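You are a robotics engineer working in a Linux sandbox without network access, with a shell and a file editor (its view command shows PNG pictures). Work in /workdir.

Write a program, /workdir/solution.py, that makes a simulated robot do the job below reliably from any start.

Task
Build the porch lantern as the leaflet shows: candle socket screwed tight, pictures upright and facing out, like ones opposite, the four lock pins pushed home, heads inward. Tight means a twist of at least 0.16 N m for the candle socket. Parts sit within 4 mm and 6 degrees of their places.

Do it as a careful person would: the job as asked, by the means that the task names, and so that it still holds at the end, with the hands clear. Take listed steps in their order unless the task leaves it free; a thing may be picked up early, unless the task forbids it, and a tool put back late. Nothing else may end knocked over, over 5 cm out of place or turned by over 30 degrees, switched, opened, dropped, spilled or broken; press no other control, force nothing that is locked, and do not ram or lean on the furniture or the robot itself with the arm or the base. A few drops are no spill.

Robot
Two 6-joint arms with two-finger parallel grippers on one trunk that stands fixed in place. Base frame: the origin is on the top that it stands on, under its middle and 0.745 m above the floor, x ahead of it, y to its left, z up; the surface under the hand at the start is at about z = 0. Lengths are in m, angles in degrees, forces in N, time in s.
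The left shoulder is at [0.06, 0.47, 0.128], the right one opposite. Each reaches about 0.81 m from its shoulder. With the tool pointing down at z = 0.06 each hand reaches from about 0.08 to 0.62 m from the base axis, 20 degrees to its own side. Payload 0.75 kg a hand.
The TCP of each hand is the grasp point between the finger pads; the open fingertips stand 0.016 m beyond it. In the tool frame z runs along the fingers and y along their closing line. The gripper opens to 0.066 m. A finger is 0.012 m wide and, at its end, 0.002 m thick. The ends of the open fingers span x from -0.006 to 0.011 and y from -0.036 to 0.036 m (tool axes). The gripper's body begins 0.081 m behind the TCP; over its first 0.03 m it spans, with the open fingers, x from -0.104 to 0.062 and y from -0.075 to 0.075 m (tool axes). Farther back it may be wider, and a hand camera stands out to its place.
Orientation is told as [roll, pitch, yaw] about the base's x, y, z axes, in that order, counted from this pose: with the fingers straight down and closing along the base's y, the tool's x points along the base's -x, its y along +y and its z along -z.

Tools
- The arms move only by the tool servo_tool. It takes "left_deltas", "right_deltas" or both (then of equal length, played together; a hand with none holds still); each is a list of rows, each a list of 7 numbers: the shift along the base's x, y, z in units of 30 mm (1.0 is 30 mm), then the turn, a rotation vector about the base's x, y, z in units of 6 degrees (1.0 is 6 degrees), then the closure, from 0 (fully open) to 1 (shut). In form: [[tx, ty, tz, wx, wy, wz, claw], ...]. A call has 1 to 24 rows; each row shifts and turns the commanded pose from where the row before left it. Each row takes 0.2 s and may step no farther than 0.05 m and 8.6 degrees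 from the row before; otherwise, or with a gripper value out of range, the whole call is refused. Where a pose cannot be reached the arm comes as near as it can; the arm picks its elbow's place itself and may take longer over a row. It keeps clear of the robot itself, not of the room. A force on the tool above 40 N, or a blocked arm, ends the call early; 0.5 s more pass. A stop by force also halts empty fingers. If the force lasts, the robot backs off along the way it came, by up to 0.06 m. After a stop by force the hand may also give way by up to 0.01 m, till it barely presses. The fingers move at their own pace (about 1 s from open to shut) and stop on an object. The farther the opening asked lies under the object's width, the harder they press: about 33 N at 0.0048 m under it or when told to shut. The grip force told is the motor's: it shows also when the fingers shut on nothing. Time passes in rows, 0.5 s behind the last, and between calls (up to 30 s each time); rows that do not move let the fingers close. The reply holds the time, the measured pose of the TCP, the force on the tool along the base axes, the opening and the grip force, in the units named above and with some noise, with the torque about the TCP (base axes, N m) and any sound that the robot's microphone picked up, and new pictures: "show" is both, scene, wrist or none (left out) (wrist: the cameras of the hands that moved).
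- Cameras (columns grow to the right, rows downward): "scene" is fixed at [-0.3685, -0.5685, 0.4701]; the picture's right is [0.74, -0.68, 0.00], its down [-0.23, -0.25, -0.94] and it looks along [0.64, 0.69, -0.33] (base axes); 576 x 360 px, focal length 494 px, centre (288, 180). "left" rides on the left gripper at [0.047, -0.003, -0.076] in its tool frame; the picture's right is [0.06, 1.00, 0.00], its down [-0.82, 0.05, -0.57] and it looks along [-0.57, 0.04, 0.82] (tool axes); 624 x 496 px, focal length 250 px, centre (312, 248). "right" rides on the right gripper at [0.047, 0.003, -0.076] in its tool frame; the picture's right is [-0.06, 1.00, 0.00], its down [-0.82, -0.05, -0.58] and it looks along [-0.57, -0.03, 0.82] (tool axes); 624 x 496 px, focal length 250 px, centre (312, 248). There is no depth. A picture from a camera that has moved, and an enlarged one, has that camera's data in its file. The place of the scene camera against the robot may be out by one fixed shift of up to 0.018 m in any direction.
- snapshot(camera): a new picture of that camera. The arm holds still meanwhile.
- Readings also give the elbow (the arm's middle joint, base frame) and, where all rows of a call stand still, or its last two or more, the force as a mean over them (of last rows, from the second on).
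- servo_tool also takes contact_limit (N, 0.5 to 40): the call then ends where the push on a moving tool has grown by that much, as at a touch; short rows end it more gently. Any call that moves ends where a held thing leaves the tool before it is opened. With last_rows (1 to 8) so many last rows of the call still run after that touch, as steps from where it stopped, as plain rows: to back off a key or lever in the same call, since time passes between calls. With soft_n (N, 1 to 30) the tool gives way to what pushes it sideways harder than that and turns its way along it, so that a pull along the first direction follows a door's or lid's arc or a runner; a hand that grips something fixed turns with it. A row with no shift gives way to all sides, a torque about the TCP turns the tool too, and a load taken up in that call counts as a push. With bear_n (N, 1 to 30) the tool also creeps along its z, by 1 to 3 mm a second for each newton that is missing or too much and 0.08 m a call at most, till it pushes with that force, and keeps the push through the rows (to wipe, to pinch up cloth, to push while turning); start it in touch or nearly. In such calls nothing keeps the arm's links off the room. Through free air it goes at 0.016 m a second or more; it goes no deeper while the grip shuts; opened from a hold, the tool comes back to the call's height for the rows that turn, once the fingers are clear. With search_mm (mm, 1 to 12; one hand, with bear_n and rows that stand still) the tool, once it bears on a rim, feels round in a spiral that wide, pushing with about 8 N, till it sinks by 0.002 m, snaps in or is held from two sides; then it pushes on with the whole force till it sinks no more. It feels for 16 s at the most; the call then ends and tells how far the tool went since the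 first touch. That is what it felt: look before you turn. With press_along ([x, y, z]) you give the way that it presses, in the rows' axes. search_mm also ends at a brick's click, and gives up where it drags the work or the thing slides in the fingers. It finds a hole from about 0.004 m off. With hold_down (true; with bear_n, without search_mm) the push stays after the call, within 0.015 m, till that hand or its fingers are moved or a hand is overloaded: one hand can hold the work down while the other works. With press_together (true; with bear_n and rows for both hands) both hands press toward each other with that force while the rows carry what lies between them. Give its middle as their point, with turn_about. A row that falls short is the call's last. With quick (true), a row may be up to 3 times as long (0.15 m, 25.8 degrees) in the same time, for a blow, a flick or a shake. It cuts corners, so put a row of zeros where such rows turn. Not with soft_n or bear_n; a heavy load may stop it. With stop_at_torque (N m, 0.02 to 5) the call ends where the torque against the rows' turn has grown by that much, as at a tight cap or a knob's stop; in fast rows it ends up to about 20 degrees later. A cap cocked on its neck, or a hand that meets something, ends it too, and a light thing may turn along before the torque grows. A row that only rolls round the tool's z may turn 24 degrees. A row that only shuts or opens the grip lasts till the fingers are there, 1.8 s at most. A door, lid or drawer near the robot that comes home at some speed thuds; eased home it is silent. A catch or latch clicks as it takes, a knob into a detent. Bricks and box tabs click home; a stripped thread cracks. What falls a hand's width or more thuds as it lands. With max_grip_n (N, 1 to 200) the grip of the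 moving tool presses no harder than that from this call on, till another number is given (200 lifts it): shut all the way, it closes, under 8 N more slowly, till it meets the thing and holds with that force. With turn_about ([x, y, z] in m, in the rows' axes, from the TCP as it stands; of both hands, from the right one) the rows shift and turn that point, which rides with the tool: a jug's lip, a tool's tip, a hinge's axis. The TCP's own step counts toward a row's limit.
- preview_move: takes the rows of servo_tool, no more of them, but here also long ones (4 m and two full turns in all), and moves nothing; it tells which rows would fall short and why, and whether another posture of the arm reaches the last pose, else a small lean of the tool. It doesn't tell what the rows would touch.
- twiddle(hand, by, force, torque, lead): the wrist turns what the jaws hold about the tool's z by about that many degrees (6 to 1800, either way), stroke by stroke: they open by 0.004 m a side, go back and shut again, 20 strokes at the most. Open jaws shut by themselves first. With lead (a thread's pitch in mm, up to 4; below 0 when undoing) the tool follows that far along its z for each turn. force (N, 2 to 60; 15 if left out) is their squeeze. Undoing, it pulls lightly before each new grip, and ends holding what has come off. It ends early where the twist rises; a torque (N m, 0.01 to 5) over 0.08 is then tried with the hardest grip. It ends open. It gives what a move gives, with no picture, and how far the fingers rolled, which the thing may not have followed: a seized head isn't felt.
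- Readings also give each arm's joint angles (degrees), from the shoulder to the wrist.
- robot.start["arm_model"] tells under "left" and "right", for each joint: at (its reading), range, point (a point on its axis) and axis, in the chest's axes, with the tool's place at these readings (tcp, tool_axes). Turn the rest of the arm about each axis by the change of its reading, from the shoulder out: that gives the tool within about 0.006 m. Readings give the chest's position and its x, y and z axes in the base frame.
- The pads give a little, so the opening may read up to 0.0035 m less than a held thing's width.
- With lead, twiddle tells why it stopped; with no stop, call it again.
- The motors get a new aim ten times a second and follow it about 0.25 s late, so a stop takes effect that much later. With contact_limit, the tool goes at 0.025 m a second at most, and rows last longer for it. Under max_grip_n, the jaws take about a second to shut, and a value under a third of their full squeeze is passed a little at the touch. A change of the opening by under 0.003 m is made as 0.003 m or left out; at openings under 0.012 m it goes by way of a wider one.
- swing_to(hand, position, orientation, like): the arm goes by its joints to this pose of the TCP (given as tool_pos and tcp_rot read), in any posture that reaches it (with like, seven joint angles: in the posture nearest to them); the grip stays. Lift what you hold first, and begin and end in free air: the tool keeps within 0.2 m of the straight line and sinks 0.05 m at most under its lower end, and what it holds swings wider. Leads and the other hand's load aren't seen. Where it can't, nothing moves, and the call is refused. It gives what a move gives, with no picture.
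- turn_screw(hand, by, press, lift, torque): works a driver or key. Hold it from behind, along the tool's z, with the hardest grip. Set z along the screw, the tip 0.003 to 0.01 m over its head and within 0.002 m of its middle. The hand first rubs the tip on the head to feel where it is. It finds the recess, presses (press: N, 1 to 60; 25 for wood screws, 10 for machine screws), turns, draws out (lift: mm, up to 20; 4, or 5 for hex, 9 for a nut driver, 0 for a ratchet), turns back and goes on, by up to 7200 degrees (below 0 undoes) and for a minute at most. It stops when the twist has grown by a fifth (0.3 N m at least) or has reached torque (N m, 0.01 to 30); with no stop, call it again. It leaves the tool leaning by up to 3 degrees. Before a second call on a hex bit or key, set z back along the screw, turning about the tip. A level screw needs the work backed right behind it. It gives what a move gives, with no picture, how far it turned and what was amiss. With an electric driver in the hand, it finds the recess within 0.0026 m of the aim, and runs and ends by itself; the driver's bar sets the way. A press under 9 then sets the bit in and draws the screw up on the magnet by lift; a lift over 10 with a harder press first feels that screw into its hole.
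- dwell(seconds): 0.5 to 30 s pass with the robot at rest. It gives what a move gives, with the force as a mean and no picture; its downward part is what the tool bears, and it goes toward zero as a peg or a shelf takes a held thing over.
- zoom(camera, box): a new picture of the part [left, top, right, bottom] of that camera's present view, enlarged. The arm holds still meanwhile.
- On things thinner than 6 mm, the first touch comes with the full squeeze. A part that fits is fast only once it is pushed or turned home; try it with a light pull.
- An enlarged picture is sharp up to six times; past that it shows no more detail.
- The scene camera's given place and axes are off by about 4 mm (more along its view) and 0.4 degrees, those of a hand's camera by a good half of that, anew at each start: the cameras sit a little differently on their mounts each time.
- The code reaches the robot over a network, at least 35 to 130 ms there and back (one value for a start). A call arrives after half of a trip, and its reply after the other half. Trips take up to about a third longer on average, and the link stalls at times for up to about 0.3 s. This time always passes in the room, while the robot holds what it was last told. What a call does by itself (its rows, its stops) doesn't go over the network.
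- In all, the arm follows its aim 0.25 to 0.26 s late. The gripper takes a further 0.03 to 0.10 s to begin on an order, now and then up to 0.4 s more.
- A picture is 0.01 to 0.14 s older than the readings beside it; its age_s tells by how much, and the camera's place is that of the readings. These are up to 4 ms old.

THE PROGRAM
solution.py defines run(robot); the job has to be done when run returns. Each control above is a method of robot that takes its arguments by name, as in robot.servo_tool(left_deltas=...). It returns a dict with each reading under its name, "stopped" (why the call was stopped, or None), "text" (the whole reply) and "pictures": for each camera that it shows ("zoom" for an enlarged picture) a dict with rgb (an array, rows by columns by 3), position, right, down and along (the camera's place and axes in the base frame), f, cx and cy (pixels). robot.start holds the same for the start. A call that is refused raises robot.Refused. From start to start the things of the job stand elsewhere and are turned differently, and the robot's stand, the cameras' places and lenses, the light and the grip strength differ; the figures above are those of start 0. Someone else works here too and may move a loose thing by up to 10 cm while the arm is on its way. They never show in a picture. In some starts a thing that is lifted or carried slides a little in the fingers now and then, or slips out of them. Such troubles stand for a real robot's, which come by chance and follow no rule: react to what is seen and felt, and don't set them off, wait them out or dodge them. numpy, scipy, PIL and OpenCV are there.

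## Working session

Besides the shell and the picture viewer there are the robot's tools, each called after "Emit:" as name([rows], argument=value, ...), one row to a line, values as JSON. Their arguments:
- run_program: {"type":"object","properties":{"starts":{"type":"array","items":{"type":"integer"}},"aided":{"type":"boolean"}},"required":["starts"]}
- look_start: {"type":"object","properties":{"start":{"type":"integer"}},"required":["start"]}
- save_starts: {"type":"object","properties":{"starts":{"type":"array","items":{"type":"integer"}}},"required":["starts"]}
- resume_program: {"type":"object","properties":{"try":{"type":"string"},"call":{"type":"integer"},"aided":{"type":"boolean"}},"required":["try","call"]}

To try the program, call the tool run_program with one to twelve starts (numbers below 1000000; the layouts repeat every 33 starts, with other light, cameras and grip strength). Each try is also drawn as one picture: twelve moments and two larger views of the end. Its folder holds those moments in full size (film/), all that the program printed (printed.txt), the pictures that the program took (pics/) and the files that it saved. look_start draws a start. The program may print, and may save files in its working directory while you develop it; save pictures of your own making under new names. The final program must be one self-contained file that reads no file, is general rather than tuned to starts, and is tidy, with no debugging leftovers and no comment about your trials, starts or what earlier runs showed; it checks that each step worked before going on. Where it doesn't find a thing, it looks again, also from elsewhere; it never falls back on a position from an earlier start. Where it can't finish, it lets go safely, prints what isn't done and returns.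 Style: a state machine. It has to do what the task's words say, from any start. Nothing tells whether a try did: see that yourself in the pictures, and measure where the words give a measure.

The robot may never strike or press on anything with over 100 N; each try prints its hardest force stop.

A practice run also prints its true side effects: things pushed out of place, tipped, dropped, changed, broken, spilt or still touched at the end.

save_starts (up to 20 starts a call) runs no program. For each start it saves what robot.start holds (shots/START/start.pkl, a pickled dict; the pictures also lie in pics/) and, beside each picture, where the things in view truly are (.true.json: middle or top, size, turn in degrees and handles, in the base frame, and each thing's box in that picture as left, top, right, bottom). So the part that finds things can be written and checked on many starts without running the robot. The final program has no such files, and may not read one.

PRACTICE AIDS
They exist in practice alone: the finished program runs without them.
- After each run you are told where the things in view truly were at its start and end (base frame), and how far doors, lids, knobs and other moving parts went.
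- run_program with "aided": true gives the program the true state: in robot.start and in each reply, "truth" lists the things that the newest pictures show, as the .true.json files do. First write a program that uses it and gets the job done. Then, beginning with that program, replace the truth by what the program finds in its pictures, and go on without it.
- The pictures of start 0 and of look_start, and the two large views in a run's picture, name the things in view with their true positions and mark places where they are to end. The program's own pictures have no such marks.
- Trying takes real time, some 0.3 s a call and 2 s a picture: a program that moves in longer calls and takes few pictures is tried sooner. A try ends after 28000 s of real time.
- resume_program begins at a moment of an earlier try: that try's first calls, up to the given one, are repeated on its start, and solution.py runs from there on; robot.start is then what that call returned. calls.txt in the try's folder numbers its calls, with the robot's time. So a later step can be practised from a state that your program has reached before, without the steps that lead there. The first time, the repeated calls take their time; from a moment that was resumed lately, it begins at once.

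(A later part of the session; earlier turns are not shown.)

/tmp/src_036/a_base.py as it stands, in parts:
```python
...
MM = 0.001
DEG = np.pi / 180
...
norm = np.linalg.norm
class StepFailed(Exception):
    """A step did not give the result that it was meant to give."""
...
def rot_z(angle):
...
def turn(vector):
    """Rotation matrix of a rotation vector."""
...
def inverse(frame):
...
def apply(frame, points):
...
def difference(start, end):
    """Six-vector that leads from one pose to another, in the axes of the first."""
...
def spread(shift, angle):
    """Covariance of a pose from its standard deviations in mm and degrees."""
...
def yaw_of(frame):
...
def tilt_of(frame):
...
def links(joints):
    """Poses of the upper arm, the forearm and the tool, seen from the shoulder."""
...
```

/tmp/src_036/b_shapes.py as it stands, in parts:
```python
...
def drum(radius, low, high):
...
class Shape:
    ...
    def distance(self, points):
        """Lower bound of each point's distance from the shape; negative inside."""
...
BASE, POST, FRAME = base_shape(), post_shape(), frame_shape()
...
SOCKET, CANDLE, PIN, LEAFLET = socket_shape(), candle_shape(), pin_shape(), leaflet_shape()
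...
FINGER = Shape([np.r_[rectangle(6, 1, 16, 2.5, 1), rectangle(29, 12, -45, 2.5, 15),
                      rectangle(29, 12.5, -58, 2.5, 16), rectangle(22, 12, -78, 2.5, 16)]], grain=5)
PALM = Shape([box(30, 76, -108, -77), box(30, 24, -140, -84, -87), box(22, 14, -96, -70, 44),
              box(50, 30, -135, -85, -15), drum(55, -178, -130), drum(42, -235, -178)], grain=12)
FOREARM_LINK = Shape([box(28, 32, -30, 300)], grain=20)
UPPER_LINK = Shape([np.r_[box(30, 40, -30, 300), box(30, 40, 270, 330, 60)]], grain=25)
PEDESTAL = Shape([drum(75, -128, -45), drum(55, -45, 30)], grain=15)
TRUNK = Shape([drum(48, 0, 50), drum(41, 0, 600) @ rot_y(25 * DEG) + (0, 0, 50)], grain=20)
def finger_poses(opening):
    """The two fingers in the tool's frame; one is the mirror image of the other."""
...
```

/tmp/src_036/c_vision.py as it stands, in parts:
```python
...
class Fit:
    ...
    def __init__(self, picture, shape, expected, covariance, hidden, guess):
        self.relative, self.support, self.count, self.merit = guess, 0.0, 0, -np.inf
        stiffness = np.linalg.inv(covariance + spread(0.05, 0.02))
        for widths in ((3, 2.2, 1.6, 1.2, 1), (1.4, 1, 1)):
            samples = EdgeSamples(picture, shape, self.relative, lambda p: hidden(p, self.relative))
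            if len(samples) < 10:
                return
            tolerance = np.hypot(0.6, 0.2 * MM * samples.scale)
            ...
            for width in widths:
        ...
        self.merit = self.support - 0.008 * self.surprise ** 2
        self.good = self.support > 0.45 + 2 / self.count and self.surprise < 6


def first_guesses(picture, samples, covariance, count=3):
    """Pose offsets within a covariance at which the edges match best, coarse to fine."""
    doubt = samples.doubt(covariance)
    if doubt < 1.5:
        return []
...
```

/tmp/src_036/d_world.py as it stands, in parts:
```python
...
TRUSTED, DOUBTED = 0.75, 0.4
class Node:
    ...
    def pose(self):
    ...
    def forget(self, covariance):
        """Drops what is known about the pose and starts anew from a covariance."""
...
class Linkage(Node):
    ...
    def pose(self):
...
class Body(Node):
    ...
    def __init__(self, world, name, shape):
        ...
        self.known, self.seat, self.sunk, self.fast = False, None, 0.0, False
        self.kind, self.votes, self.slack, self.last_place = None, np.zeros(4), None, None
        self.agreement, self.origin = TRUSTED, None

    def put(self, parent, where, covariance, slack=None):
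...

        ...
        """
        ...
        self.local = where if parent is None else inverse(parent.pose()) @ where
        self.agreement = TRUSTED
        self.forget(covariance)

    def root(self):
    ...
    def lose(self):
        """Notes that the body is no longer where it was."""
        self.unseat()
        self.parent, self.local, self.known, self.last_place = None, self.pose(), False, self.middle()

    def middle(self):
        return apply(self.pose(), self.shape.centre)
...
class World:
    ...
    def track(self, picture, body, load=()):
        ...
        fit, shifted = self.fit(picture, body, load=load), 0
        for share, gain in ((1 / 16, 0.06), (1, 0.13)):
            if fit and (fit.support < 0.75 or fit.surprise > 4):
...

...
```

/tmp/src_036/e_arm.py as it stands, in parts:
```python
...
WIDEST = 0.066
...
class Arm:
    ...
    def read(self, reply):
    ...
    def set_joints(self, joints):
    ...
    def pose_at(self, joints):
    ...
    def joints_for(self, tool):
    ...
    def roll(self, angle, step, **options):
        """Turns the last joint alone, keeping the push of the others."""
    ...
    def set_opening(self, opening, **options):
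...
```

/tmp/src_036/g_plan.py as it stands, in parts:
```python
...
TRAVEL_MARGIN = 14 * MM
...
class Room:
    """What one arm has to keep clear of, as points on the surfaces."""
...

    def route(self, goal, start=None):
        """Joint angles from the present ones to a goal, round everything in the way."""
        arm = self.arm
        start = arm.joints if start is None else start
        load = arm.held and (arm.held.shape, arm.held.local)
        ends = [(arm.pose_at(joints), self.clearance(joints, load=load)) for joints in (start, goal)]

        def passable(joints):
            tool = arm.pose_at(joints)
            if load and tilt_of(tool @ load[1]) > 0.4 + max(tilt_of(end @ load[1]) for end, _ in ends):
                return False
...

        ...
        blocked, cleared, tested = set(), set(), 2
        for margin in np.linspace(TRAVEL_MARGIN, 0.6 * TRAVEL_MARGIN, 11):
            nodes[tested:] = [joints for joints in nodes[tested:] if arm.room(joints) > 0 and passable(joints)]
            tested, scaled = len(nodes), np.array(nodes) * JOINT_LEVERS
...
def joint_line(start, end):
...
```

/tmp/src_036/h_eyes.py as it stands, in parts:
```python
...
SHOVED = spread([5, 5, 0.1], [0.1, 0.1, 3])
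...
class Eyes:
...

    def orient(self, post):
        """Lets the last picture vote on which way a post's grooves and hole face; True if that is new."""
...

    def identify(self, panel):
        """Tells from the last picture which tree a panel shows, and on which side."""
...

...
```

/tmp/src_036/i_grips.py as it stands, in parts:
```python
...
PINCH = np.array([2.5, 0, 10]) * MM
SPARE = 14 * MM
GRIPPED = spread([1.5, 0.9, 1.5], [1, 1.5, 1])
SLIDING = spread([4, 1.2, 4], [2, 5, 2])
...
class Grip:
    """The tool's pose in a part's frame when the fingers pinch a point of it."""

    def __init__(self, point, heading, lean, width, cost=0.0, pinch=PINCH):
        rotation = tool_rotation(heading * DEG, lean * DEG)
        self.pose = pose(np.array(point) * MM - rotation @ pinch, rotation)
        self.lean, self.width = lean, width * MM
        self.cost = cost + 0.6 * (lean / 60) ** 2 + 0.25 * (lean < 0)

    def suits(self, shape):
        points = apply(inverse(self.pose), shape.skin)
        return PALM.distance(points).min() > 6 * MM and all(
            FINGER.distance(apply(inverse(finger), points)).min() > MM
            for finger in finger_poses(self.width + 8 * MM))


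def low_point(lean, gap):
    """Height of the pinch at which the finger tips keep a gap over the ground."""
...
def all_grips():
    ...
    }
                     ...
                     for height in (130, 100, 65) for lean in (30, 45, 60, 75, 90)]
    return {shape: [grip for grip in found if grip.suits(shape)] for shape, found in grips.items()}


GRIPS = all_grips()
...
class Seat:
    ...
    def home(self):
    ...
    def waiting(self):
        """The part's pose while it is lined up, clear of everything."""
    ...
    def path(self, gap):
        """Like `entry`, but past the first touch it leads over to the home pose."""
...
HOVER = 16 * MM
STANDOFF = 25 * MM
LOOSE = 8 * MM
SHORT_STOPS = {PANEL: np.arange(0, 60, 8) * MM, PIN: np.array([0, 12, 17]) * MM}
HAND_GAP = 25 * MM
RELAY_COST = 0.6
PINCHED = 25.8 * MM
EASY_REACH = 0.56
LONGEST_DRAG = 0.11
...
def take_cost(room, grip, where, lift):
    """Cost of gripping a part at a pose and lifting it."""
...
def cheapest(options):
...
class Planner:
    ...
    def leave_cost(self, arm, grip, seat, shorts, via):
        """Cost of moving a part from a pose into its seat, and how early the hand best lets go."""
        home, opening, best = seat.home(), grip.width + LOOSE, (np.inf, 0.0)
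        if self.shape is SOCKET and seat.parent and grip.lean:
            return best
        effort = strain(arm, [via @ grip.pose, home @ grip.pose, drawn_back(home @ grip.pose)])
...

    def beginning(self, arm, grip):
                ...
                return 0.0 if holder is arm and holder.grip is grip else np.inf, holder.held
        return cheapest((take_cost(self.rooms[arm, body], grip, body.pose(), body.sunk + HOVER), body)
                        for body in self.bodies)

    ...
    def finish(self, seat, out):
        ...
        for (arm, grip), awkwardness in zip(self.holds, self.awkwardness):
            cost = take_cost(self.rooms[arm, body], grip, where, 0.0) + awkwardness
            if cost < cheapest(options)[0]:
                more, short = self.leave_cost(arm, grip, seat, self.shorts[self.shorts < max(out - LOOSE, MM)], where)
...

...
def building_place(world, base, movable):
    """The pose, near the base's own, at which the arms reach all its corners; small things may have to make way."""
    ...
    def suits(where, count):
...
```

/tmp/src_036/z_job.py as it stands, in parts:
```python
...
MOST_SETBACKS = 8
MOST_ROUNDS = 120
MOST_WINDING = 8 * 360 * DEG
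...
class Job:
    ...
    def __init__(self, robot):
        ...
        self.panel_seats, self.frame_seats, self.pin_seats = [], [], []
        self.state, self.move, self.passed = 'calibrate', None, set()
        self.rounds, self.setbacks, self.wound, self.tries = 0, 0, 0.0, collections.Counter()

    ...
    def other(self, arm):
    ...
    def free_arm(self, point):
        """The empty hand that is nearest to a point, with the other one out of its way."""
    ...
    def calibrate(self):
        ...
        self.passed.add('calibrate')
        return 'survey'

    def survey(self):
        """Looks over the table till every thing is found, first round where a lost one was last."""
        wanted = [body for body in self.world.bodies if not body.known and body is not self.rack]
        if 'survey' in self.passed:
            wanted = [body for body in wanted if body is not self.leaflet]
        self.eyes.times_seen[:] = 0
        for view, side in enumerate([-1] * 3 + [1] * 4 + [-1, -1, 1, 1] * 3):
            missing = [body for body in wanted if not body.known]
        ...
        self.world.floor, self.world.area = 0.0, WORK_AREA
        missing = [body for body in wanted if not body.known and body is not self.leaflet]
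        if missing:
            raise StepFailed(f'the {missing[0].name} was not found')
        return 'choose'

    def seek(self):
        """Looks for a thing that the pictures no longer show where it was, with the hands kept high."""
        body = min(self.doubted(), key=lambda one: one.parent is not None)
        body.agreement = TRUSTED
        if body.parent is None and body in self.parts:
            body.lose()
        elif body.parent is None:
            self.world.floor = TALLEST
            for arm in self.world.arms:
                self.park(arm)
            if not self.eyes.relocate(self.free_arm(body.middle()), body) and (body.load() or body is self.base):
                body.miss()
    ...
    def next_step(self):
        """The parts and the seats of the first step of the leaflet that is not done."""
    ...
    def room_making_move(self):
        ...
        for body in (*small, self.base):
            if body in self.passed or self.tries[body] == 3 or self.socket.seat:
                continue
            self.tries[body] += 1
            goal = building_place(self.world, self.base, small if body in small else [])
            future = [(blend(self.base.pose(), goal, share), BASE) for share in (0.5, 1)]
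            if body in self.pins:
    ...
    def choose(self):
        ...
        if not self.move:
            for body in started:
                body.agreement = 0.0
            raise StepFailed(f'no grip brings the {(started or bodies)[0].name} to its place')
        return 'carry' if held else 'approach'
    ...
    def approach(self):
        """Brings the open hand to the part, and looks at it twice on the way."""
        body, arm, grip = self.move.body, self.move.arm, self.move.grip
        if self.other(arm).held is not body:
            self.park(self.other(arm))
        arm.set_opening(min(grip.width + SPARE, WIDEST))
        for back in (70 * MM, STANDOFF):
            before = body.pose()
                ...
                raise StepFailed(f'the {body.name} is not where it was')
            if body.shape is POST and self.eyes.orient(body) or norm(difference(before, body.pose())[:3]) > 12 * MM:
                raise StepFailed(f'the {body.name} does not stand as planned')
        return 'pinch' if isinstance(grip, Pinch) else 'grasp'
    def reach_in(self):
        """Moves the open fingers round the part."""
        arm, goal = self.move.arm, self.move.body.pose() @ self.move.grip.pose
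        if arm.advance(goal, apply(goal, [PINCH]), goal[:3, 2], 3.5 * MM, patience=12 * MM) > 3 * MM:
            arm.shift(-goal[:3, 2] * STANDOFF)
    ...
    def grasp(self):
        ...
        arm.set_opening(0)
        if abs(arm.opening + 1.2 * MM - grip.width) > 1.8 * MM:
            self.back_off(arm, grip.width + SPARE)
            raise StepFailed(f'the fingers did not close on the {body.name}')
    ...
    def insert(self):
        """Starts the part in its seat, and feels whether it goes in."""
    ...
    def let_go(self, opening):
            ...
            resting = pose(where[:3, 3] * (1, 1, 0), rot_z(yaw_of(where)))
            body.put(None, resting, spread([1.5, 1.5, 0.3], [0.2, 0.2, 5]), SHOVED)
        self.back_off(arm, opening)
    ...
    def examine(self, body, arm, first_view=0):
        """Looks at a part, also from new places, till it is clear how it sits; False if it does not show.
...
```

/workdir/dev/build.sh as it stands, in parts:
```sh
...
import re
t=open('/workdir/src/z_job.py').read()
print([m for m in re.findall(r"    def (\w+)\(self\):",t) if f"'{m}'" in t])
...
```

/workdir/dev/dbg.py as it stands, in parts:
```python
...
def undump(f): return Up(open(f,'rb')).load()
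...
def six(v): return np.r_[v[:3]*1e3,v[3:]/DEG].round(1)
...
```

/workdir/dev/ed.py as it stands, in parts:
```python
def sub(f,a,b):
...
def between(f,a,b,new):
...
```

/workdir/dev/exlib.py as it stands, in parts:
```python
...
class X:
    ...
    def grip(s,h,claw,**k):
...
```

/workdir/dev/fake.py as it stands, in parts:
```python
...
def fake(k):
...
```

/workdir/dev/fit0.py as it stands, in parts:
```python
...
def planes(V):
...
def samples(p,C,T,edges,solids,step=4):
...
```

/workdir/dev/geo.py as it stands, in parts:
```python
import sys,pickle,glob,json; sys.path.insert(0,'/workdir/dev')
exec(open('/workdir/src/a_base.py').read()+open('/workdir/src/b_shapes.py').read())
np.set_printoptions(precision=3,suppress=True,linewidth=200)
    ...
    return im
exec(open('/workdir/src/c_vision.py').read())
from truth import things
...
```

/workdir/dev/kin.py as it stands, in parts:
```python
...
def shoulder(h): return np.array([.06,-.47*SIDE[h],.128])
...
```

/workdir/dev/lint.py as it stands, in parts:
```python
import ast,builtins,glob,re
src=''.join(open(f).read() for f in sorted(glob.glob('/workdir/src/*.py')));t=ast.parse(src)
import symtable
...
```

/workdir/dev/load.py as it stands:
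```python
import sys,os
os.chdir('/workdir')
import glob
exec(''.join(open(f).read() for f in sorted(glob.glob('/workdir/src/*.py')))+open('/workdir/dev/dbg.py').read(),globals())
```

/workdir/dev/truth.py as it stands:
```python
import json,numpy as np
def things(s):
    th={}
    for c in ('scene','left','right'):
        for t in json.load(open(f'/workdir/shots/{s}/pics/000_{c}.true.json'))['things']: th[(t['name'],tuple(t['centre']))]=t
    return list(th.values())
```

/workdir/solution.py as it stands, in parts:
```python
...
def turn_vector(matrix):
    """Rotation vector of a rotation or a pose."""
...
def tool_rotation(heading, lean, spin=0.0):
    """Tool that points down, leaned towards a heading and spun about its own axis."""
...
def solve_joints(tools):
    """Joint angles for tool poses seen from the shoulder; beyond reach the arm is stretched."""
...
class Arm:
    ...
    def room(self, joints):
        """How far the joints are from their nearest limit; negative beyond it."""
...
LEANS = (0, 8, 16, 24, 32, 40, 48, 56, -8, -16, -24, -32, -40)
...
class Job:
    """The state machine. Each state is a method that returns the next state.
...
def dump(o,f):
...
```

```bash
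cd /workdir; cat > /tmp/e1.py <<'EOF'
import sys;sys.path.insert(0,'/workdir/dev')
from ed import *
# A
sub('g_plan.py','''        """Joint angles from the present ones to a goal, round everything in the way."""
        arm = self.arm
        start = arm.joints if start is None else start
        load = arm.held and (arm.held.shape, arm.held.local)
''','''        """Joint angles from the present ones to a goal, round everything in the way.

        A load is kept about as upright as it is at the ends, unless no such way is found.
        """
        arm, start = self.arm, self.arm.joints
        load = arm.held and (arm.held.shape, arm.held.local)
''')
sub('g_plan.py','def route(self, goal, start=None):','def route(self, goal):')
sub('g_plan.py','''            if load and tilt_of(tool @ load[1]) > 0.4 + max(tilt_of(end @ load[1]) for end, _ in ends):''','''            if load and tilt_of(tool @ load[1]) > sway + max(tilt_of(end @ load[1]) for end, _ in ends):''')
sub('g_plan.py','''        for margin in np.linspace(TRAVEL_MARGIN, 0.6 * TRAVEL_MARGIN, 11):
''','''        for attempt, margin in enumerate(np.linspace(TRAVEL_MARGIN, 0.6 * TRAVEL_MARGIN, 13)):
            sway = 0.4 if attempt < 3 else np.pi
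            if load and attempt == 3:
                blocked.clear()
''')
# E
sub('d_world.py','''                if wide and wide.good and wide.count > max(25, 0.75 * fit.count) \\
                        and wide.merit > max(fit.merit + gain, 0.55):
''','''                if wide and wide.good and wide.count > max(18, 0.75 * fit.count) \\
                        and wide.merit > max(fit.merit + gain, 0.55) and fit.apart(wide) > least:
''')
sub('d_world.py','for share, gain in ((1 / 16, 0.06), (1, 0.13)):','for share, gain, least in ((1 / 16, 0.06, 0), (1, 0.13, MM)):')
sub('c_vision.py','''        self.good = self.support > 0.45 + 2 / self.count and self.surprise < 6
''','''        self.good = self.support > 0.45 + 2 / self.count and self.surprise < 6

    def apart(self, other):
        """How far the edges of another fit lie from those of this one, as the picture shows them."""
        moved = self.samples.across @ difference(self.relative, other.relative) / self.samples.scale
        return np.sqrt(np.mean(moved ** 2))
''')
# C
between('h_eyes.py','    def orient(self, post):','    def identify(','''    def orient(self, body):
        """Lets the last picture vote on the quarter turn in which a post or the frame stands; True if that is new."""
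        local = body.local
        for quarter in range(len(body.votes)):
            body.local = local @ pose(rotation=rot_z(quarter * np.pi / 2))
            fit = self.world.fit(self.picture, body, 1.0)
            body.votes[quarter] += (fit.matches - 0.5).sum() if fit else 0
        best = int(body.votes.argmax())
        body.local, body.votes = local @ pose(rotation=rot_z(best * np.pi / 2)), np.roll(body.votes, -best)
        if best:
            body.forget(body.slack)
        return best != 0

''')
sub('d_world.py','''        self.kind, self.votes, self.slack, self.last_place = None, np.zeros(4), None, None
''','''        self.kind, self.slack, self.last_place = None, None, None
        self.votes = np.zeros(4 // max(shape.symmetry, 1))
''')
sub('d_world.py','''        self.parent, self.local, self.known, self.last_place = None, self.pose(), False, self.middle()
''','''        self.parent, self.local, self.known, self.last_place = None, self.pose(), False, self.middle()
        self.votes[:] = 0
''')
sub('z_job.py','''            if body.shape is POST and self.eyes.orient(body) or norm(difference(before, body.pose())[:3]) > 12 * MM:
''','''            turned_round = body.shape in (POST, FRAME) and not body.seat and self.eyes.orient(body)
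            if turned_round or norm(difference(before, body.pose())[:3]) > 12 * MM:
''')
sub('z_job.py','3.5 * MM, patience=12 * MM) > 3 * MM:','3.5 * MM, patience=12 * MM, most=12) > 3 * MM:')
EOF
python /tmp/e1.py; grep -n "route(" src/*.py; cat > /tmp/ta.py <<'EOF'
exec(open('/workdir/dev/load.py').read())
for f in ('036_start41/s1056_carry','036_start76/s1004_carry','036_start182/s0815_carry','036_start76/s0824_carry'):
    job,_,_=undump(f'runs/{f}.pkl');m=job.move;arm=m.arm
    o=job.other(arm);o.set_joints(np.array([-25 * o.side, -42, 108, 0, 80, 0]) * DEG)
    g=arm.joints_for((m.seat.home() if m.then else m.seat.waiting()) @ inverse(m.body.local))
    for i in range(3):
        t=time.time()
        try:
            r=Room(arm).route(g);ch=[arm.joints]+r;T=[tilt_of(arm.pose_at(j)@m.body.local)/DEG for a,b in zip(ch,ch[1:]) for j in joint_line(a,b)];print(f,len(r),'maxtilt %.0f'%max(T),'%.1fs'%(time.time()-t))
        except StepFailed as e: print(f,e,'%.1fs'%(time.time()-t))
    print((arm.joints/DEG).round(),(g/DEG).round())
EOF
python /tmp/ta.py
```

```text
src/g_plan.py:65:    def route(self, goal):
src/g_plan.py:135:    chain = [arm.joints] + Room(arm).route(joints)
src/h_eyes.py:116:                room.route(views[index])
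036_start41/s1056_carry 3 maxtilt 83 3.6s
036_start41/s1056_carry 3 maxtilt 82 3.0s
036_start41/s1056_carry 3 maxtilt 84 4.1s
[ -65.   -7.  110.  -38.   34. -134.] [-76.  21.  47.  41.  93. 115.]
036_start76/s1004_carry 3 maxtilt 86 3.9s
036_start76/s1004_carry 3 maxtilt 86 3.9s
036_start76/s1004_carry 3 maxtilt 84 3.2s
[ -72.   -7.  110.  -20.   29. -150.] [-80.  19.  52.  48.  89. 114.]
036_start182/s0815_carry 3 maxtilt 66 3.6s
036_start182/s0815_carry 3 maxtilt 64 3.9s
036_start182/s0815_carry 3 maxtilt 63 4.1s
[ -69.   -4.  102.  -18.   44. -151.] [-79.   8.  64.  42. 101. 105.]
036_start76/s0824_carry 3 maxtilt 4 2.4s
036_start76/s0824_carry 3 maxtilt 19 0.7s
036_start76/s0824_carry 3 maxtilt 7 1.3s
[ 30.  26.  62.   5.  97. -38.] [ 65.  -4.  92.   1.  92. 128.]
```

```bash
cd /workdir; grep -h -i "meet\|out of reach" runs/03[56]*/log.txt | cut -c1-420 | sed 's/^\[[0-9]* p[0-9]* [0-9]*s\]//' | sort | uniq -c | sort -rn | awk '{$1=$1};1' | cut -c1-380 | head -12; echo; grep -c -i "meet the" runs/03[56]*/log.txt | grep -v ":0"
```

```text
6 ["left hand out of reach, approached as far as the arm can: row 1 (row 1: the arm would meet the robot's body; short by 0.004 m and 0.0 degrees)"]
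2 ["left hand out of reach, approached as far as the arm can: row 1 (row 1: the arm would meet the robot's body; short by 0.003 m and 0.0 degrees)"]

runs/036_start64/log.txt:8
```

```bash
cd /workdir; cat > /tmp/td.py <<'EOF'
exec(open('/workdir/dev/fake.py').read())
for k in range(33):
    job=fake(k);out=[]
    for p in job.pins:
        if not p.known: out.append('?');continue
        rooms=[Room(a,[p,*job.world.arms],slack=7*MM) for a in job.world.arms]
        n=[sum(np.isfinite(take_cost(r,g,p.pose(),HOVER)) for g in GRIPS[PIN]) for r in rooms]
        d=norm(p.middle()[:2]-job.left.nominal[:2,3])
        if sum(n)<14 or d<.17: out.append(f"{(p.middle()[:2]*1e3).round().astype(int).tolist()} y{yaw_of(p.pose())/DEG:.0f} d{d*1e3:.0f} {n[0]}+{n[1]}")
    print(k,' | '.join(out))
EOF
python /tmp/td.py
```

```text
0 [278, 213] y113 d337 11+0 | [498, 79] y63 d587 7+6 | ?
1 [193, 420] y-85 d142 12+0
2 [203, 435] y156 d147 17+0 | [500, 150] y13 d544 2+0
3 ?
4 [184, 527] y-115 d136 22+0
5 ?
6 
7 [195, 423] y167 d143 14+0
8 ?
9 [211, 399] y12 d167 13+0
10 [148, 277] y-100 d212 0+0
11 [298, 326] y-103 d278 3+0 | ?
12 
13 
14 
15 [134, 289] y171 d195 0+0
16 ?
17 
18 
19 [168, 574] y-139 d150 12+0 | [157, 330] y-123 d170 9+0
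20 [393, 161] y-5 d454 5+1 | [278, 252] y-117 d308 11+0
21 ?
22 [65, 348] y137 d122 5+0 | ?
23 
24 [471, 17] y71 d612 3+8
25 
26 [210, 436] y178 d154 20+0
27 [64, 344] y175 d126 10+0 | [181, 555] y36 d148 10+0 | ?
28 [182, 472] y-172 d122 9+0 | ?
29 [156, 386] y-85 d128 12+0
30 [208, 387] y-74 d170 9+0
31 [12, 326] y81 d152 1+0
32 [213, 477] y120 d153 23+0
```

```bash
cd /workdir; cat > /tmp/td2.py <<'EOF'
exec(open('/workdir/dev/load.py').read())
import glob
fs=sorted(glob.glob('runs/036_start64/s*_recover.pkl'))
job,_,_=undump(sorted(glob.glob('runs/036_start64/s*_grasp.pkl'))[-1]);a=job.move.arm
q=a.joints_for(job.move.body.pose()@job.move.grip.pose);print(q/DEG,a.linkage.offsets/DEG,six(difference(a.nominal,a.shoulder.local)))
def gaps(q):
    up,fo,to=(a.nominal@l for l in links(q));S={'palm':(to,PALM),'f0':(to@finger_poses(.026)[0],FINGER),'f1':(to@finger_poses(.026)[1],FINGER),'fore':(fo,FOREARM_LINK)}
    O={'ped':(a.nominal,PEDESTAL),'upper':(up,UPPER_LINK),'trunk':(np.eye(4),TRUNK),'fore':(fo,FOREARM_LINK)}
    for n,(w,s) in S.items(): print(n,{m:round(1e3*s.distance(apply(inverse(w)@v,t.skin)).min()) for m,(v,t) in O.items()})
    print(to[:3,3],to[:3,2],to[:3,0])
gaps(q)
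EOF
python /tmp/td2.py
```

```text
[-60.84   1.97 151.16 -41.16  66.3  156.26] [-0.33 -0.01  0.03  1.67  0.82  0.78] [-1.5  0.8 -0.   0.   0.1 -0. ]
palm {'ped': 17, 'upper': 39, 'trunk': 183, 'fore': -27}
f0 {'ped': 108, 'upper': 126, 'trunk': 219, 'fore': 83}
f1 {'ped': 51, 'upper': 71, 'trunk': 273, 'fore': 83}
fore {'ped': 107, 'upper': -20, 'trunk': 201, 'fore': 0}
[0.01 0.31 0.02] [-0.74  0.08 -0.67] [ 0.67 -0.07 -0.74]
```

```bash
cd /workdir; cp solution.py /tmp/solution_036.py; cat src/*.py > solution.py; cat >> solution.py <<'EOF'

def run(robot):
    import pickle
    job=Job(robot);a=job.left;R=np.random.default_rng(1);out=[]
    def gaps(q):
        up,fo,to=(a.nominal@l for l in links(q))
        O=[(a.nominal,PEDESTAL),(up,UPPER_LINK),(np.eye(4),TRUNK)]
        return [min(s.distance(apply(inverse(w)@v,t.skin)).min() for w,s in [(to,PALM)]+[(to@f,FINGER) for f in finger_poses(.03)]) for v,t in O]
    c0=a.command.copy()
    while len(out)<170:
        ang=R.uniform(-2.2,1.2);d=R.uniform(.1,.2)
        T=pose((.06+d*np.cos(ang),.47+d*np.sin(ang),.016),tool_rotation(R.uniform(-np.pi,np.pi),R.choice(LEANS)*DEG))
        q=solve_joints(inverse(a.nominal)@T)
        if a.room(q)<0: continue
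        g=gaps(q)
        if not 0.0<min(g)<0.035: continue
        row=[float(v) for v in (*((inverse(a.nominal)@T)[:3,3]-c0[:3,3])/.03,*turn_vector(T[:3,:3]@c0[:3,:3].T)/(6*DEG),0.5)]
        try: t=robot.preview_move(left_deltas=[row])['text']
        except robot.Refused as e: t='REF '+str(e)
        out.append((q,T,g,t))
    pickle.dump(out,open('probe.pkl','wb'));print(out[0][3][:300])
EOF
```

```text
(no output)
```

Emit:
run_program(starts=[0])

```text
start 0: the program ran to its end; ended at 8 s after 170 calls; force stops 0; side effects: none; picture: runs/037_start0/film.png
truly, at the start (base frame, m): lantern base middle [0.323, 0.031, 0.021], turned -172.0 degrees; battery candle middle [0.212, 0.184, 0.037], turned -67.0 degrees; grooved post middle [0.375, 0.288, 0.105], turned -97.0 degrees; grooved post middle [0.439, 0.279, 0.105], turned -7.0 degrees; lock pin middle [0.278, 0.213, 0.008], turned -67.0 degrees; grooved post middle [0.367, 0.223, 0.105], turned -97.0 degrees; lock pin middle [0.135, -0.042, 0.008], turned -109.0 degrees; grooved post middle [0.431, 0.215, 0.105], turned -7.0 degrees; lock pin middle [0.498, 0.079, 0.008], turned -117.0 degrees; maple panel middle [0.253, -0.234, 0.078], turned -73.0 degrees; pine panel middle [0.288, -0.223, 0.078], turned -73.0 degrees; maple panel middle [0.379, -0.196, 0.078], turned -73.0 degrees; pine panel middle [0.33, -0.211, 0.078], turned -73.0 degrees; lantern frame middle [0.376, 0.449, 0.022], turned 135.0 degrees; candle socket middle [0.563, -0.222, 0.015], turned 157.0 degrees; panel holder middle [0.313, -0.216, 0.013], turned -73.0 degrees
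truly, at the end (base frame, m): lantern base middle [0.323, 0.031, 0.021], turned -172.0 degrees; battery candle middle [0.212, 0.184, 0.037], turned -67.0 degrees; grooved post middle [0.375, 0.288, 0.105], turned -97.0 degrees; grooved post middle [0.439, 0.279, 0.105], turned -7.0 degrees; lock pin middle [0.278, 0.213, 0.008], turned -67.0 degrees; grooved post middle [0.367, 0.223, 0.105], turned -97.0 degrees; lock pin middle [0.135, -0.042, 0.008], turned -109.0 degrees; grooved post middle [0.431, 0.215, 0.105], turned -7.0 degrees; lock pin middle [0.498, 0.079, 0.008], turned -117.0 degrees; maple panel middle [0.253, -0.234, 0.078], turned -73.0 degrees; pine panel middle [0.288, -0.223, 0.078], turned -73.0 degrees; maple panel middle [0.379, -0.196, 0.078], turned -73.0 degrees; pine panel middle [0.33, -0.211, 0.078], turned -73.0 degrees; lantern frame middle [0.376, 0.449, 0.022], turned 135.0 degrees; candle socket middle [0.563, -0.222, 0.015], turned 157.0 degrees; panel holder middle [0.313, -0.216, 0.013], turned -73.0 degrees
left hand would fall short: row 1 (row 1: the arm would meet the robot's body; short by 0.092 m and 19.0 degrees; no clear posture reaches the last pose from here; it does with the tool turned by [-15.0, -4.0, 0.0] degrees about the base axes)
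```

```bash
cd /workdir; cp /tmp/solution_036.py solution.py; python - <<'EOF'
import pickle,numpy as np,re,collections
o=pickle.load(open('runs/037_start0/probe.pkl','rb'))
print(collections.Counter(re.sub(r'-?[\d.]+','#',t)[:150] for *_,t in o).most_common(8))
rows=[]
for q,T,g,t in o:
    bad='no clear posture' in t or 'no posture' in t
    rows.append((round(min(g)*1e3),int(np.argmin(g)),'X' if bad else ('o' if 'fall short' not in t else 'p')))
for k in range(3): print(k,' '.join(f'{a}{c}' for a,b,c in sorted(rows) if b==k))
EOF
```

```text
[("left hand would fall short: row # (row #: the arm would meet the robot's body; short by # m and # degrees; no clear posture reaches the last pose from", 76), ('every row is in reach', 53), ('left hand would fall short: row # (row #: joint # at its end (# is at the shoulder); short by # m and # degrees; another posture of the arm reaches th', 18), ("left hand would fall short: row # (row #: the arm would meet the robot's body; short by # m and # degrees; another posture of the arm reaches the last", 18), ('left hand would fall short: row # (row #: joint # at its end (# is at the shoulder); short by # m and # degrees; no clear posture reaches the last pos', 5)]
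0 5p 6X 6X 7X 9X 9X 9p 10X 10X 10X 10p 11X 11X 12X 12X 12X 12X 12X 13X 13X 13X 14X 14X 14X 14X 15X 15X 15X 15X 15o 16X 16X 16X 16X 16X 16X 16X 16X 16X 16o 16p 16p 17o 17o 17p 18X 18X 18X 18X 18X 19X 19X 19X 19X 19o 20X 20X 20X 20X 20o 21X 21X 21X 21X 21X 21o 21o 22X 22o 22p 22p 23X 23X 23X 23o 23o 24X 24p 25X 25X 25o 25o 25o 25o 25o 25o 25o 25o 25p 26X 26p 26p 27X 27X 27X 27o 27o 27o 27p 27p 27p 28X 28X 28X 28X 28o 28o 28o 28o 28p 28p 29X 29X 29o 29o 29o 29p 29p 30X 30o 30p 30p 30p 31X 31X 31o 31o 31o 31o 31o 31o 31p 31p 31p 31p 32o 32o 32o 32o 32o 32o 32p 32p 33o 33o 33o 33o 33p 33p 33p 34X 34X 34o 34o 34o 34p 34p 34p 34p 35X 35X 35o 35o
1 5X 18X 21o 29X 29p 31X 33o
2 
```

```bash
cd /workdir; cat > /tmp/tp.py <<'EOF'
exec(open('/workdir/dev/load.py').read())
o=pickle.load(open('runs/037_start0/probe.pkl','rb'))
N=pose((.06,.47,.128));rows=[]
bad=np.array(['no clear posture' in t for *_,t in o])
for (q,T,g,t),b in zip(o,bad):
    P=apply(inverse(T)@N,PEDESTAL.skin);d=(PALM.planes[...,:3]@P.T+PALM.planes[...,3:]).max(1)
    i,j=np.unravel_index(d.argmin(),d.shape)
    rows.append((i,'lo' if PEDESTAL.skin[j,2]<-.046 else 'hi',round(d.min()*1e3),'X' if b else 'o'))
for key in sorted(set(r[:2] for r in rows)): print(key,' '.join(f'{r[2]}{r[3]}' for r in sorted(rows) if r[:2]==key))
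EOF
python /tmp/tp.py
```

```text
(np.int64(0), 'hi') 6X 7X 9X 10X 11X 12X 12X 13X 13X 13X 14X 14X 14X 14X 15X 15X 15X 15X 16X 16X 16X 16X 16X 16X 16X 16X 18X 18X 18X 18X 18X 19X 19X 19X 20X 20X 20X 20o 21X 21X 21X 21X 21o 21o 22o 23X 23X 23X 24X 24o 25X 25X 25X 25o 25o 25o 25o 26X 26o 26o 27X 27X 27X 27o 27o 27o 28X 28X 28X 28X 28o 28o 28o 28o 28o 29X 29X 29o 29o 29o 30X 30o 30o 30o 30o 31X 31X 31X 31o 31o 31o 31o 31o 31o 31o 31o 32o 32o 32o 32o 32o 32o 33o 33o 33o 34X 34o 34o 34o 34o 35X 35X 35o
(np.int64(0), 'lo') 25o 33o
(np.int64(1), 'hi') 5o 8X 9o 10o 12X 15X 15X 15o 16o 16o 16o 17o 17o 17o 19o 20X 22o 22o 23o 25o 27o 28o 31o 32o 32o 33X 33o 33o 33o 34o 34o 34o
(np.int64(2), 'hi') 20X 20X 22X 22X 23o 25o 25o 25o 25o 28X 29o 30X 31o 34X 37X 41X 48X
(np.int64(2), 'lo') 27o 27o 31o 33o 35o
(np.int64(3), 'hi') 29o
```

```bash
cd /workdir; cat > /tmp/e2.py <<'EOF'
import sys;sys.path.insert(0,'/workdir/dev')
from ed import *
sub('b_shapes.py','drum(55, -45, 30)]','drum(68, -45, 30)]')
sub('i_grips.py','''    """The tool's pose in a part's frame when the fingers pinch a point of it."""

    def __init__(self, point, heading, lean, width, cost=0.0, pinch=PINCH):
        rotation = tool_rotation(heading * DEG, lean * DEG)
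        self.pose = pose(np.array(point) * MM - rotation @ pinch, rotation)
        self.lean, self.width = lean, width * MM
''','''    """The tool's pose in a part's frame when the fingers pinch a point of it.

    A grip over a part's corners is wider by up to its `skew`, and only serves to bring the part elsewhere.
    """

    def __init__(self, point, heading, lean, width, cost=0.0, pinch=PINCH, skew=0):
        rotation = tool_rotation(heading * DEG, lean * DEG)
        self.pose = pose(np.array(point) * MM - rotation @ pinch, rotation)
        self.lean, self.width, self.skew = lean, width * MM, skew * MM
''')
sub('i_grips.py','for finger in finger_poses(self.width + 8 * MM))','for finger in finger_poses(self.width + self.skew + 8 * MM))')
sub('i_grips.py','''    return {shape: [grip for grip in found if grip.suits(shape)]''','''    grips[PIN] += [Grip((-6.9, 0, low_point(lean, 7.5)), heading + askew, lean, 12, 1.2, skew=7)
                   for heading in SQUARE for askew in (-28, 28) for lean in LEANS[::2]]
    return {shape: [grip for grip in found if grip.suits(shape)]''')
sub('i_grips.py','''        if self.shape is SOCKET and seat.parent and grip.lean:
''','''        if seat.parent and (grip.skew or self.shape is SOCKET and grip.lean):
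''')
sub('i_grips.py','''        home, opening, best = seat.home(), grip.width + LOOSE, (np.inf, 0.0)''','''        home, opening, best = seat.home(), grip.loose, (np.inf, 0.0)''')
sub('i_grips.py','''        self.cost = cost + 0.6 *''','''        self.loose, self.wide = (min(self.width + self.skew + spare, WIDEST) for spare in (LOOSE, SPARE))
        self.cost = cost + 0.6 *''')
sub('i_grips.py','for finger in finger_poses(self.width + self.skew + 8 * MM))','for finger in finger_poses(self.loose))')
sub('i_grips.py','LOOSE = 8 * MM\n','')
sub('i_grips.py','SPARE = 14 * MM\n','LOOSE, SPARE = 8 * MM, 14 * MM\n')
sub('i_grips.py','''        return cheapest((take_cost(self.rooms[arm, body], grip, body.pose(), body.sunk + HOVER), body)
                        for body in self.bodies)''','''        return cheapest((take_cost(self.rooms[arm, body], grip, body.pose(), body.sunk + HOVER)
                         + FAILURE_COST * body.failures[arm, grip], body) for body in self.bodies)''')
sub('i_grips.py','RELAY_COST = 0.6\n','RELAY_COST = 0.6\nFAILURE_COST = 2.0\n')
sub('d_world.py','''        self.agreement, self.origin = TRUSTED, None
''','''        self.agreement, self.origin, self.failures = TRUSTED, None, collections.Counter()
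''')
sub('d_world.py','''        self.agreement = TRUSTED
        self.forget(covariance)''','''        self.agreement = TRUSTED
        self.failures.clear()
        self.forget(covariance)''')
import re
for f in ('i_grips.py','z_job.py'):
    s=open('/workdir/src/'+f).read()
    s=s.replace('min(grip.width + SPARE, WIDEST)','grip.wide')
    s=re.sub(r'(grip|second)\.width \+ SPARE',r'\1.wide',s);s=re.sub(r'grip\.width \+ LOOSE',r'grip.loose',s)
    open('/workdir/src/'+f,'w').write(s)
sub('z_job.py','''        if abs(arm.opening + 1.2 * MM - grip.width) > 1.8 * MM:
''','''        if not -3 * MM < arm.opening - grip.width < grip.skew + 0.6 * MM:
''')
sub('z_job.py','''        body, arm, grip = self.move.body, self.move.arm, self.move.grip
        self.reach_in()
        arm.set_opening(0)
''','''        body, arm, grip = self.move.body, self.move.arm, self.move.grip
        body.failures[arm, grip] += 1
        self.reach_in()
        arm.set_opening(0)
''')
EOF
python /tmp/e2.py; grep -n "\.wide\|\.loose\|SPARE\|LOOSE" src/*.py | cut -c1-170; sed -i 's/n=\[sum(np.isfinite(take_cost(r,g,p.pose(),HOVER)) for g in GRIPS\[PIN\]) for r in rooms\]/n=[sum(np.isfinite(take_cost(r,g,p.pose(),HOVER)) for g in GRIPS[PIN] if (g.skew>0)==sk for r in rooms) for sk in (0,1)]/' /tmp/td.py; python /tmp/td.py | awk 'NF>2'
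```

```text
src/d_world.py:34:        self.loosen(covariance)
src/d_world.py:44:        self.loosen((1 - keep ** 2) * covariance)
src/d_world.py:197:        body.loosen(shifted * body.slack)
src/i_grips.py:4:LOOSE, SPARE = 8 * MM, 14 * MM
src/i_grips.py:22:        self.loose, self.wide = (min(self.width + self.skew + spare, WIDEST) for spare in (LOOSE, SPARE))
src/i_grips.py:29:            for finger in finger_poses(self.loose))
src/i_grips.py:233:    tool, opening = where @ grip.pose, grip.wide
src/i_grips.py:248:    hands = [[(grip.pose @ finger, FINGER) for finger in finger_poses(grip.wide)] + [(grip.pose, PALM)]
src/i_grips.py:272:        home, opening, best = seat.home(), grip.loose, (np.inf, 0.0)
src/i_grips.py:306:                more, short = self.leave_cost(arm, grip, seat, self.shorts[self.shorts < max(out - LOOSE, MM)], where)
src/i_grips.py:347:                                  second.wide) > 18 * MM for back in (0, 2 * STANDOFF))
src/z_job.py:137:            body.loosen(body.slack)
src/z_job.py:294:        arm.set_opening(grip.wide)
src/z_job.py:323:            self.back_off(arm, grip.wide)
src/z_job.py:333:            self.back_off(giver, giver.grip.wide)
src/z_job.py:340:        body.loosen(body.slack / 16)
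src/z_job.py:355:        body.loosen(body.slack / 36)
src/z_job.py:450:        self.back_off(arm, arm.opening + SPARE)
src/z_job.py:459:        end = arm.joints[5] + Room(arm, [self.base]).free_roll(1, self.move.grip.wide)
src/z_job.py:468:        self.base.loosen(spread([1, 1, 0], [0, 0, 2]))
src/z_job.py:487:        self.let_go(grip.wide)
src/z_job.py:492:        arm.roll(Room(arm, [self.base]).free_roll(-1, grip.wide), 8 * DEG)
src/z_job.py:506:            self.base.loosen(JOSTLED)
src/z_job.py:516:        self.let_go(self.move.grip.loose)
src/z_job.py:518:            body.loosen(spread(np.abs(seat.way) * (3 + out / MM / 2), 0))
src/z_job.py:538:                body.loosen(spread([0, 0, 3], 0))
src/z_job.py:567:            pin.loosen(PLAYS[PIN])
src/z_job.py:587:                self.let_go(arm.grip.loose)
src/z_job.py:589:                body.loosen(body.slack / 9)
src/z_job.py:616:                    self.back_off(arm, arm.grip.wide)
1 [193, 420] y-85 d142 12+9
2 [203, 435] y156 d147 17+13 | [500, 150] y13 d544 2+10
4 [184, 527] y-115 d136 20+10
7 [195, 423] y167 d143 14+14
9 [211, 399] y12 d167 13+8
10 [148, 277] y-100 d212 0+5
11 [298, 326] y-103 d278 3+10 | ?
15 [134, 289] y171 d195 0+5
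19 [168, 574] y-139 d150 12+12
22 [65, 348] y137 d122 3+3 | ?
26 [210, 436] y178 d154 20+15
27 [64, 344] y175 d126 10+8 | [181, 555] y36 d148 9+10 | ?
28 [182, 472] y-172 d122 8+10 | ?
29 [156, 386] y-85 d128 9+6
30 [208, 387] y-74 d170 9+5
31 [12, 326] y81 d152 1+8
32 [213, 477] y120 d153 23+14
```

```bash
cd /workdir; cat > /tmp/e3.py <<'EOF'
import sys;sys.path.insert(0,'/workdir/dev')
from ed import *
sub('z_job.py','''        missing = [body for body in wanted if not body.known and body is not self.leaflet]
        if missing:
            raise StepFailed(f'the {missing[0].name} was not found')
        return 'choose'
''','''        missing = [body for body in wanted if not body.known and body is not self.leaflet]
        if missing:
            raise StepFailed(f'the {missing[0].name} was not found')
        return 'choose'

    def study_finds(self):
        """Looks at a newly found pin or frame from close by: a pin is easily mistaken, and so is the frame's turn."""
        body = self.finds.pop()
        self.passed.discard(body)
        if body.known and not self.examine(body, self.free_arm(body.middle()), 2) and self.setbacks < 3:
            body.lose()
            raise StepFailed(f'what seemed to be the {body.name} is none')
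        if body is self.frame and self.eyes.picture:
            self.eyes.orient(body)
        return 'choose'
''')
sub('z_job.py','''        self.eyes.times_seen[:] = 0
''','''        self.finds += [body for body in wanted if body.shape in (PIN, FRAME) and body not in self.finds]
        self.eyes.times_seen[:] = 0
''')
sub('z_job.py','''        self.state, self.move, self.passed = 'calibrate', None, set()
''','''        self.state, self.move, self.passed, self.finds = 'calibrate', None, set(), []
''')
sub('z_job.py','''            return 'survey'
        bodies, seats = self.next_step()
''','''            return 'survey'
        if self.finds:
            return 'study_finds'
        bodies, seats = self.next_step()
''')
sub('z_job.py','''            if body in self.passed or self.tries[body] == 3 or self.socket.seat:
                continue
            self.tries[body] += 1
            goal = building_place(self.world, self.base, small if body in small else [])
''','''            if body in self.passed or body.seat or self.tries[body] == 3 or self.socket.seat and body not in self.pins:
                continue
            self.tries[body] += 1
            goal = self.base.pose() if self.socket.seat else \\
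                building_place(self.world, self.base, small if body in small else [])
''')
sub('z_job.py','''            for body in started:
                body.agreement = 0.0
''','''            for body in started or bodies:
                body.agreement = 0.0
''')
sub('z_job.py','''spread([1.5, 1.5, 0.3], [0.2, 0.2, 5]), SHOVED)''','''spread([1.5, 1.5, 0.3], [0.2, 0.2, 20 if arm.grip.skew else 5]), SHOVED)''')
sub('i_grips.py','''            cost = take_cost(self.rooms[arm, body], grip, where, 0.0) + awkwardness
''','''            cost = take_cost(self.rooms[arm, body], grip, where, 0.0) + awkwardness \\
                + FAILURE_COST * body.failures[arm, grip]
''')
sub('z_job.py','MOST_ROUNDS = 120','MOST_ROUNDS = 150')
EOF
python /tmp/e3.py; python dev/lint.py; sed -n 1,12p /tmp/m.py
```

```text
unused local most __init__
unused local rim frame_shape
unused local strength edge_map
unused local angle edge_map
unused local view screen
unused local start close_along
unused local colours identify
unused local name spot
unused local waiting endings
unused local point relay_costs
unused local low free_spots
unused local back gaps
unused local quarter study_panels
unused local kind genexpr
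unused global Exception
unused global tuple
unknown attrs {'start', 'equations', 'Counter', 'simplices', 'Refused'}
never read {'__len__'}
long lines 5 lines 2764
exec(open('/workdir/dev/load.py').read())
e=Eyes.__new__(Eyes)
def go(k,n,names):
    w,p=reload_pic(f'runs/035_start{k}/w{n:03d}.pkl');e.world=w;e.picture=p;p.id=n
    for b in w.bodies:
        if b.name=='panel' and not b.kind: b.shape=UNREAD_PANEL
    t=time.time();e.measure(p,[b for b in w.bodies if nm(b) in names]);print('   %.1fs'%(time.time()-t));return w,p
os.makedirs('/tmp/o',exist_ok=True)
_w=cv2.imwrite;cv2.imwrite=lambda f,im:_w('/tmp/o/'+f,im)
go(12,197,['panel1']);go(29,158,['panel0']);go(14,191,['panel0']);go(16,57,[]);go(7,82,['candle']);go(14,103,['post0','post1','post2','post3'])
for n in (97,98,102,103):
    w,p=go(16,n,['panelholder','panel0','panel1']);P=[b for b in w.bodies if b.name=='panel']
```

```bash
cd /workdir; for d in runs/036_*; do echo $d $(grep END $d/log.txt | tail -1) $(stat -c %y $d/s0000_calibrate.pkl | cut -c12-19) $(stat -c %y $d/end.pkl | cut -c12-19); done; ls shots | tr '\n' ' '; df -h /workdir | tail -1
```

```text
runs/036_start110 [1936 p413 3365s] END None real 6573 cpu 629 19:05:33 20:55:07
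runs/036_start147 [1522 p262 2382s] END None real 4531 cpu 388 19:05:55 20:21:26
runs/036_start182 [847 p134 1425s] END None real 2593 cpu 266 19:05:08 19:48:21
runs/036_start218 [1548 p287 2299s] END None real 4467 cpu 394 19:05:33 20:19:59
runs/036_start253 [765 p205 1656s] END None real 2310 cpu 187 19:05:59 19:44:29
runs/036_start287 [1601 p280 2546s] END None real 5057 cpu 420 19:05:05 20:29:22
runs/036_start321 [1662 p280 2490s] END None real 4729 cpu 387 19:05:30 20:24:18
runs/036_start41 [1105 p172 1734s] END None real 3367 cpu 353 19:06:03 20:02:10
runs/036_start45 [1767 p299 2726s] END None real 5223 cpu 433 19:06:01 20:33:04
runs/036_start64 [1681 p272 2459s] END None real 4874 cpu 398 19:05:08 20:26:21
runs/036_start76 [1036 p182 1699s] END None real 3518 cpu 387 19:05:06 20:03:45
runs/036_start98 [1366 p234 1917s] END None real 3499 cpu 261 19:05:32 20:03:52
0 1 10 11 12 13 14 15 16 17 18 19 2 20 21 22 23 24 25 26 27 28 29 3 30 31 32 4 5 6 7 8 9 /dev/vda        252G   12G   70G  15% /
```

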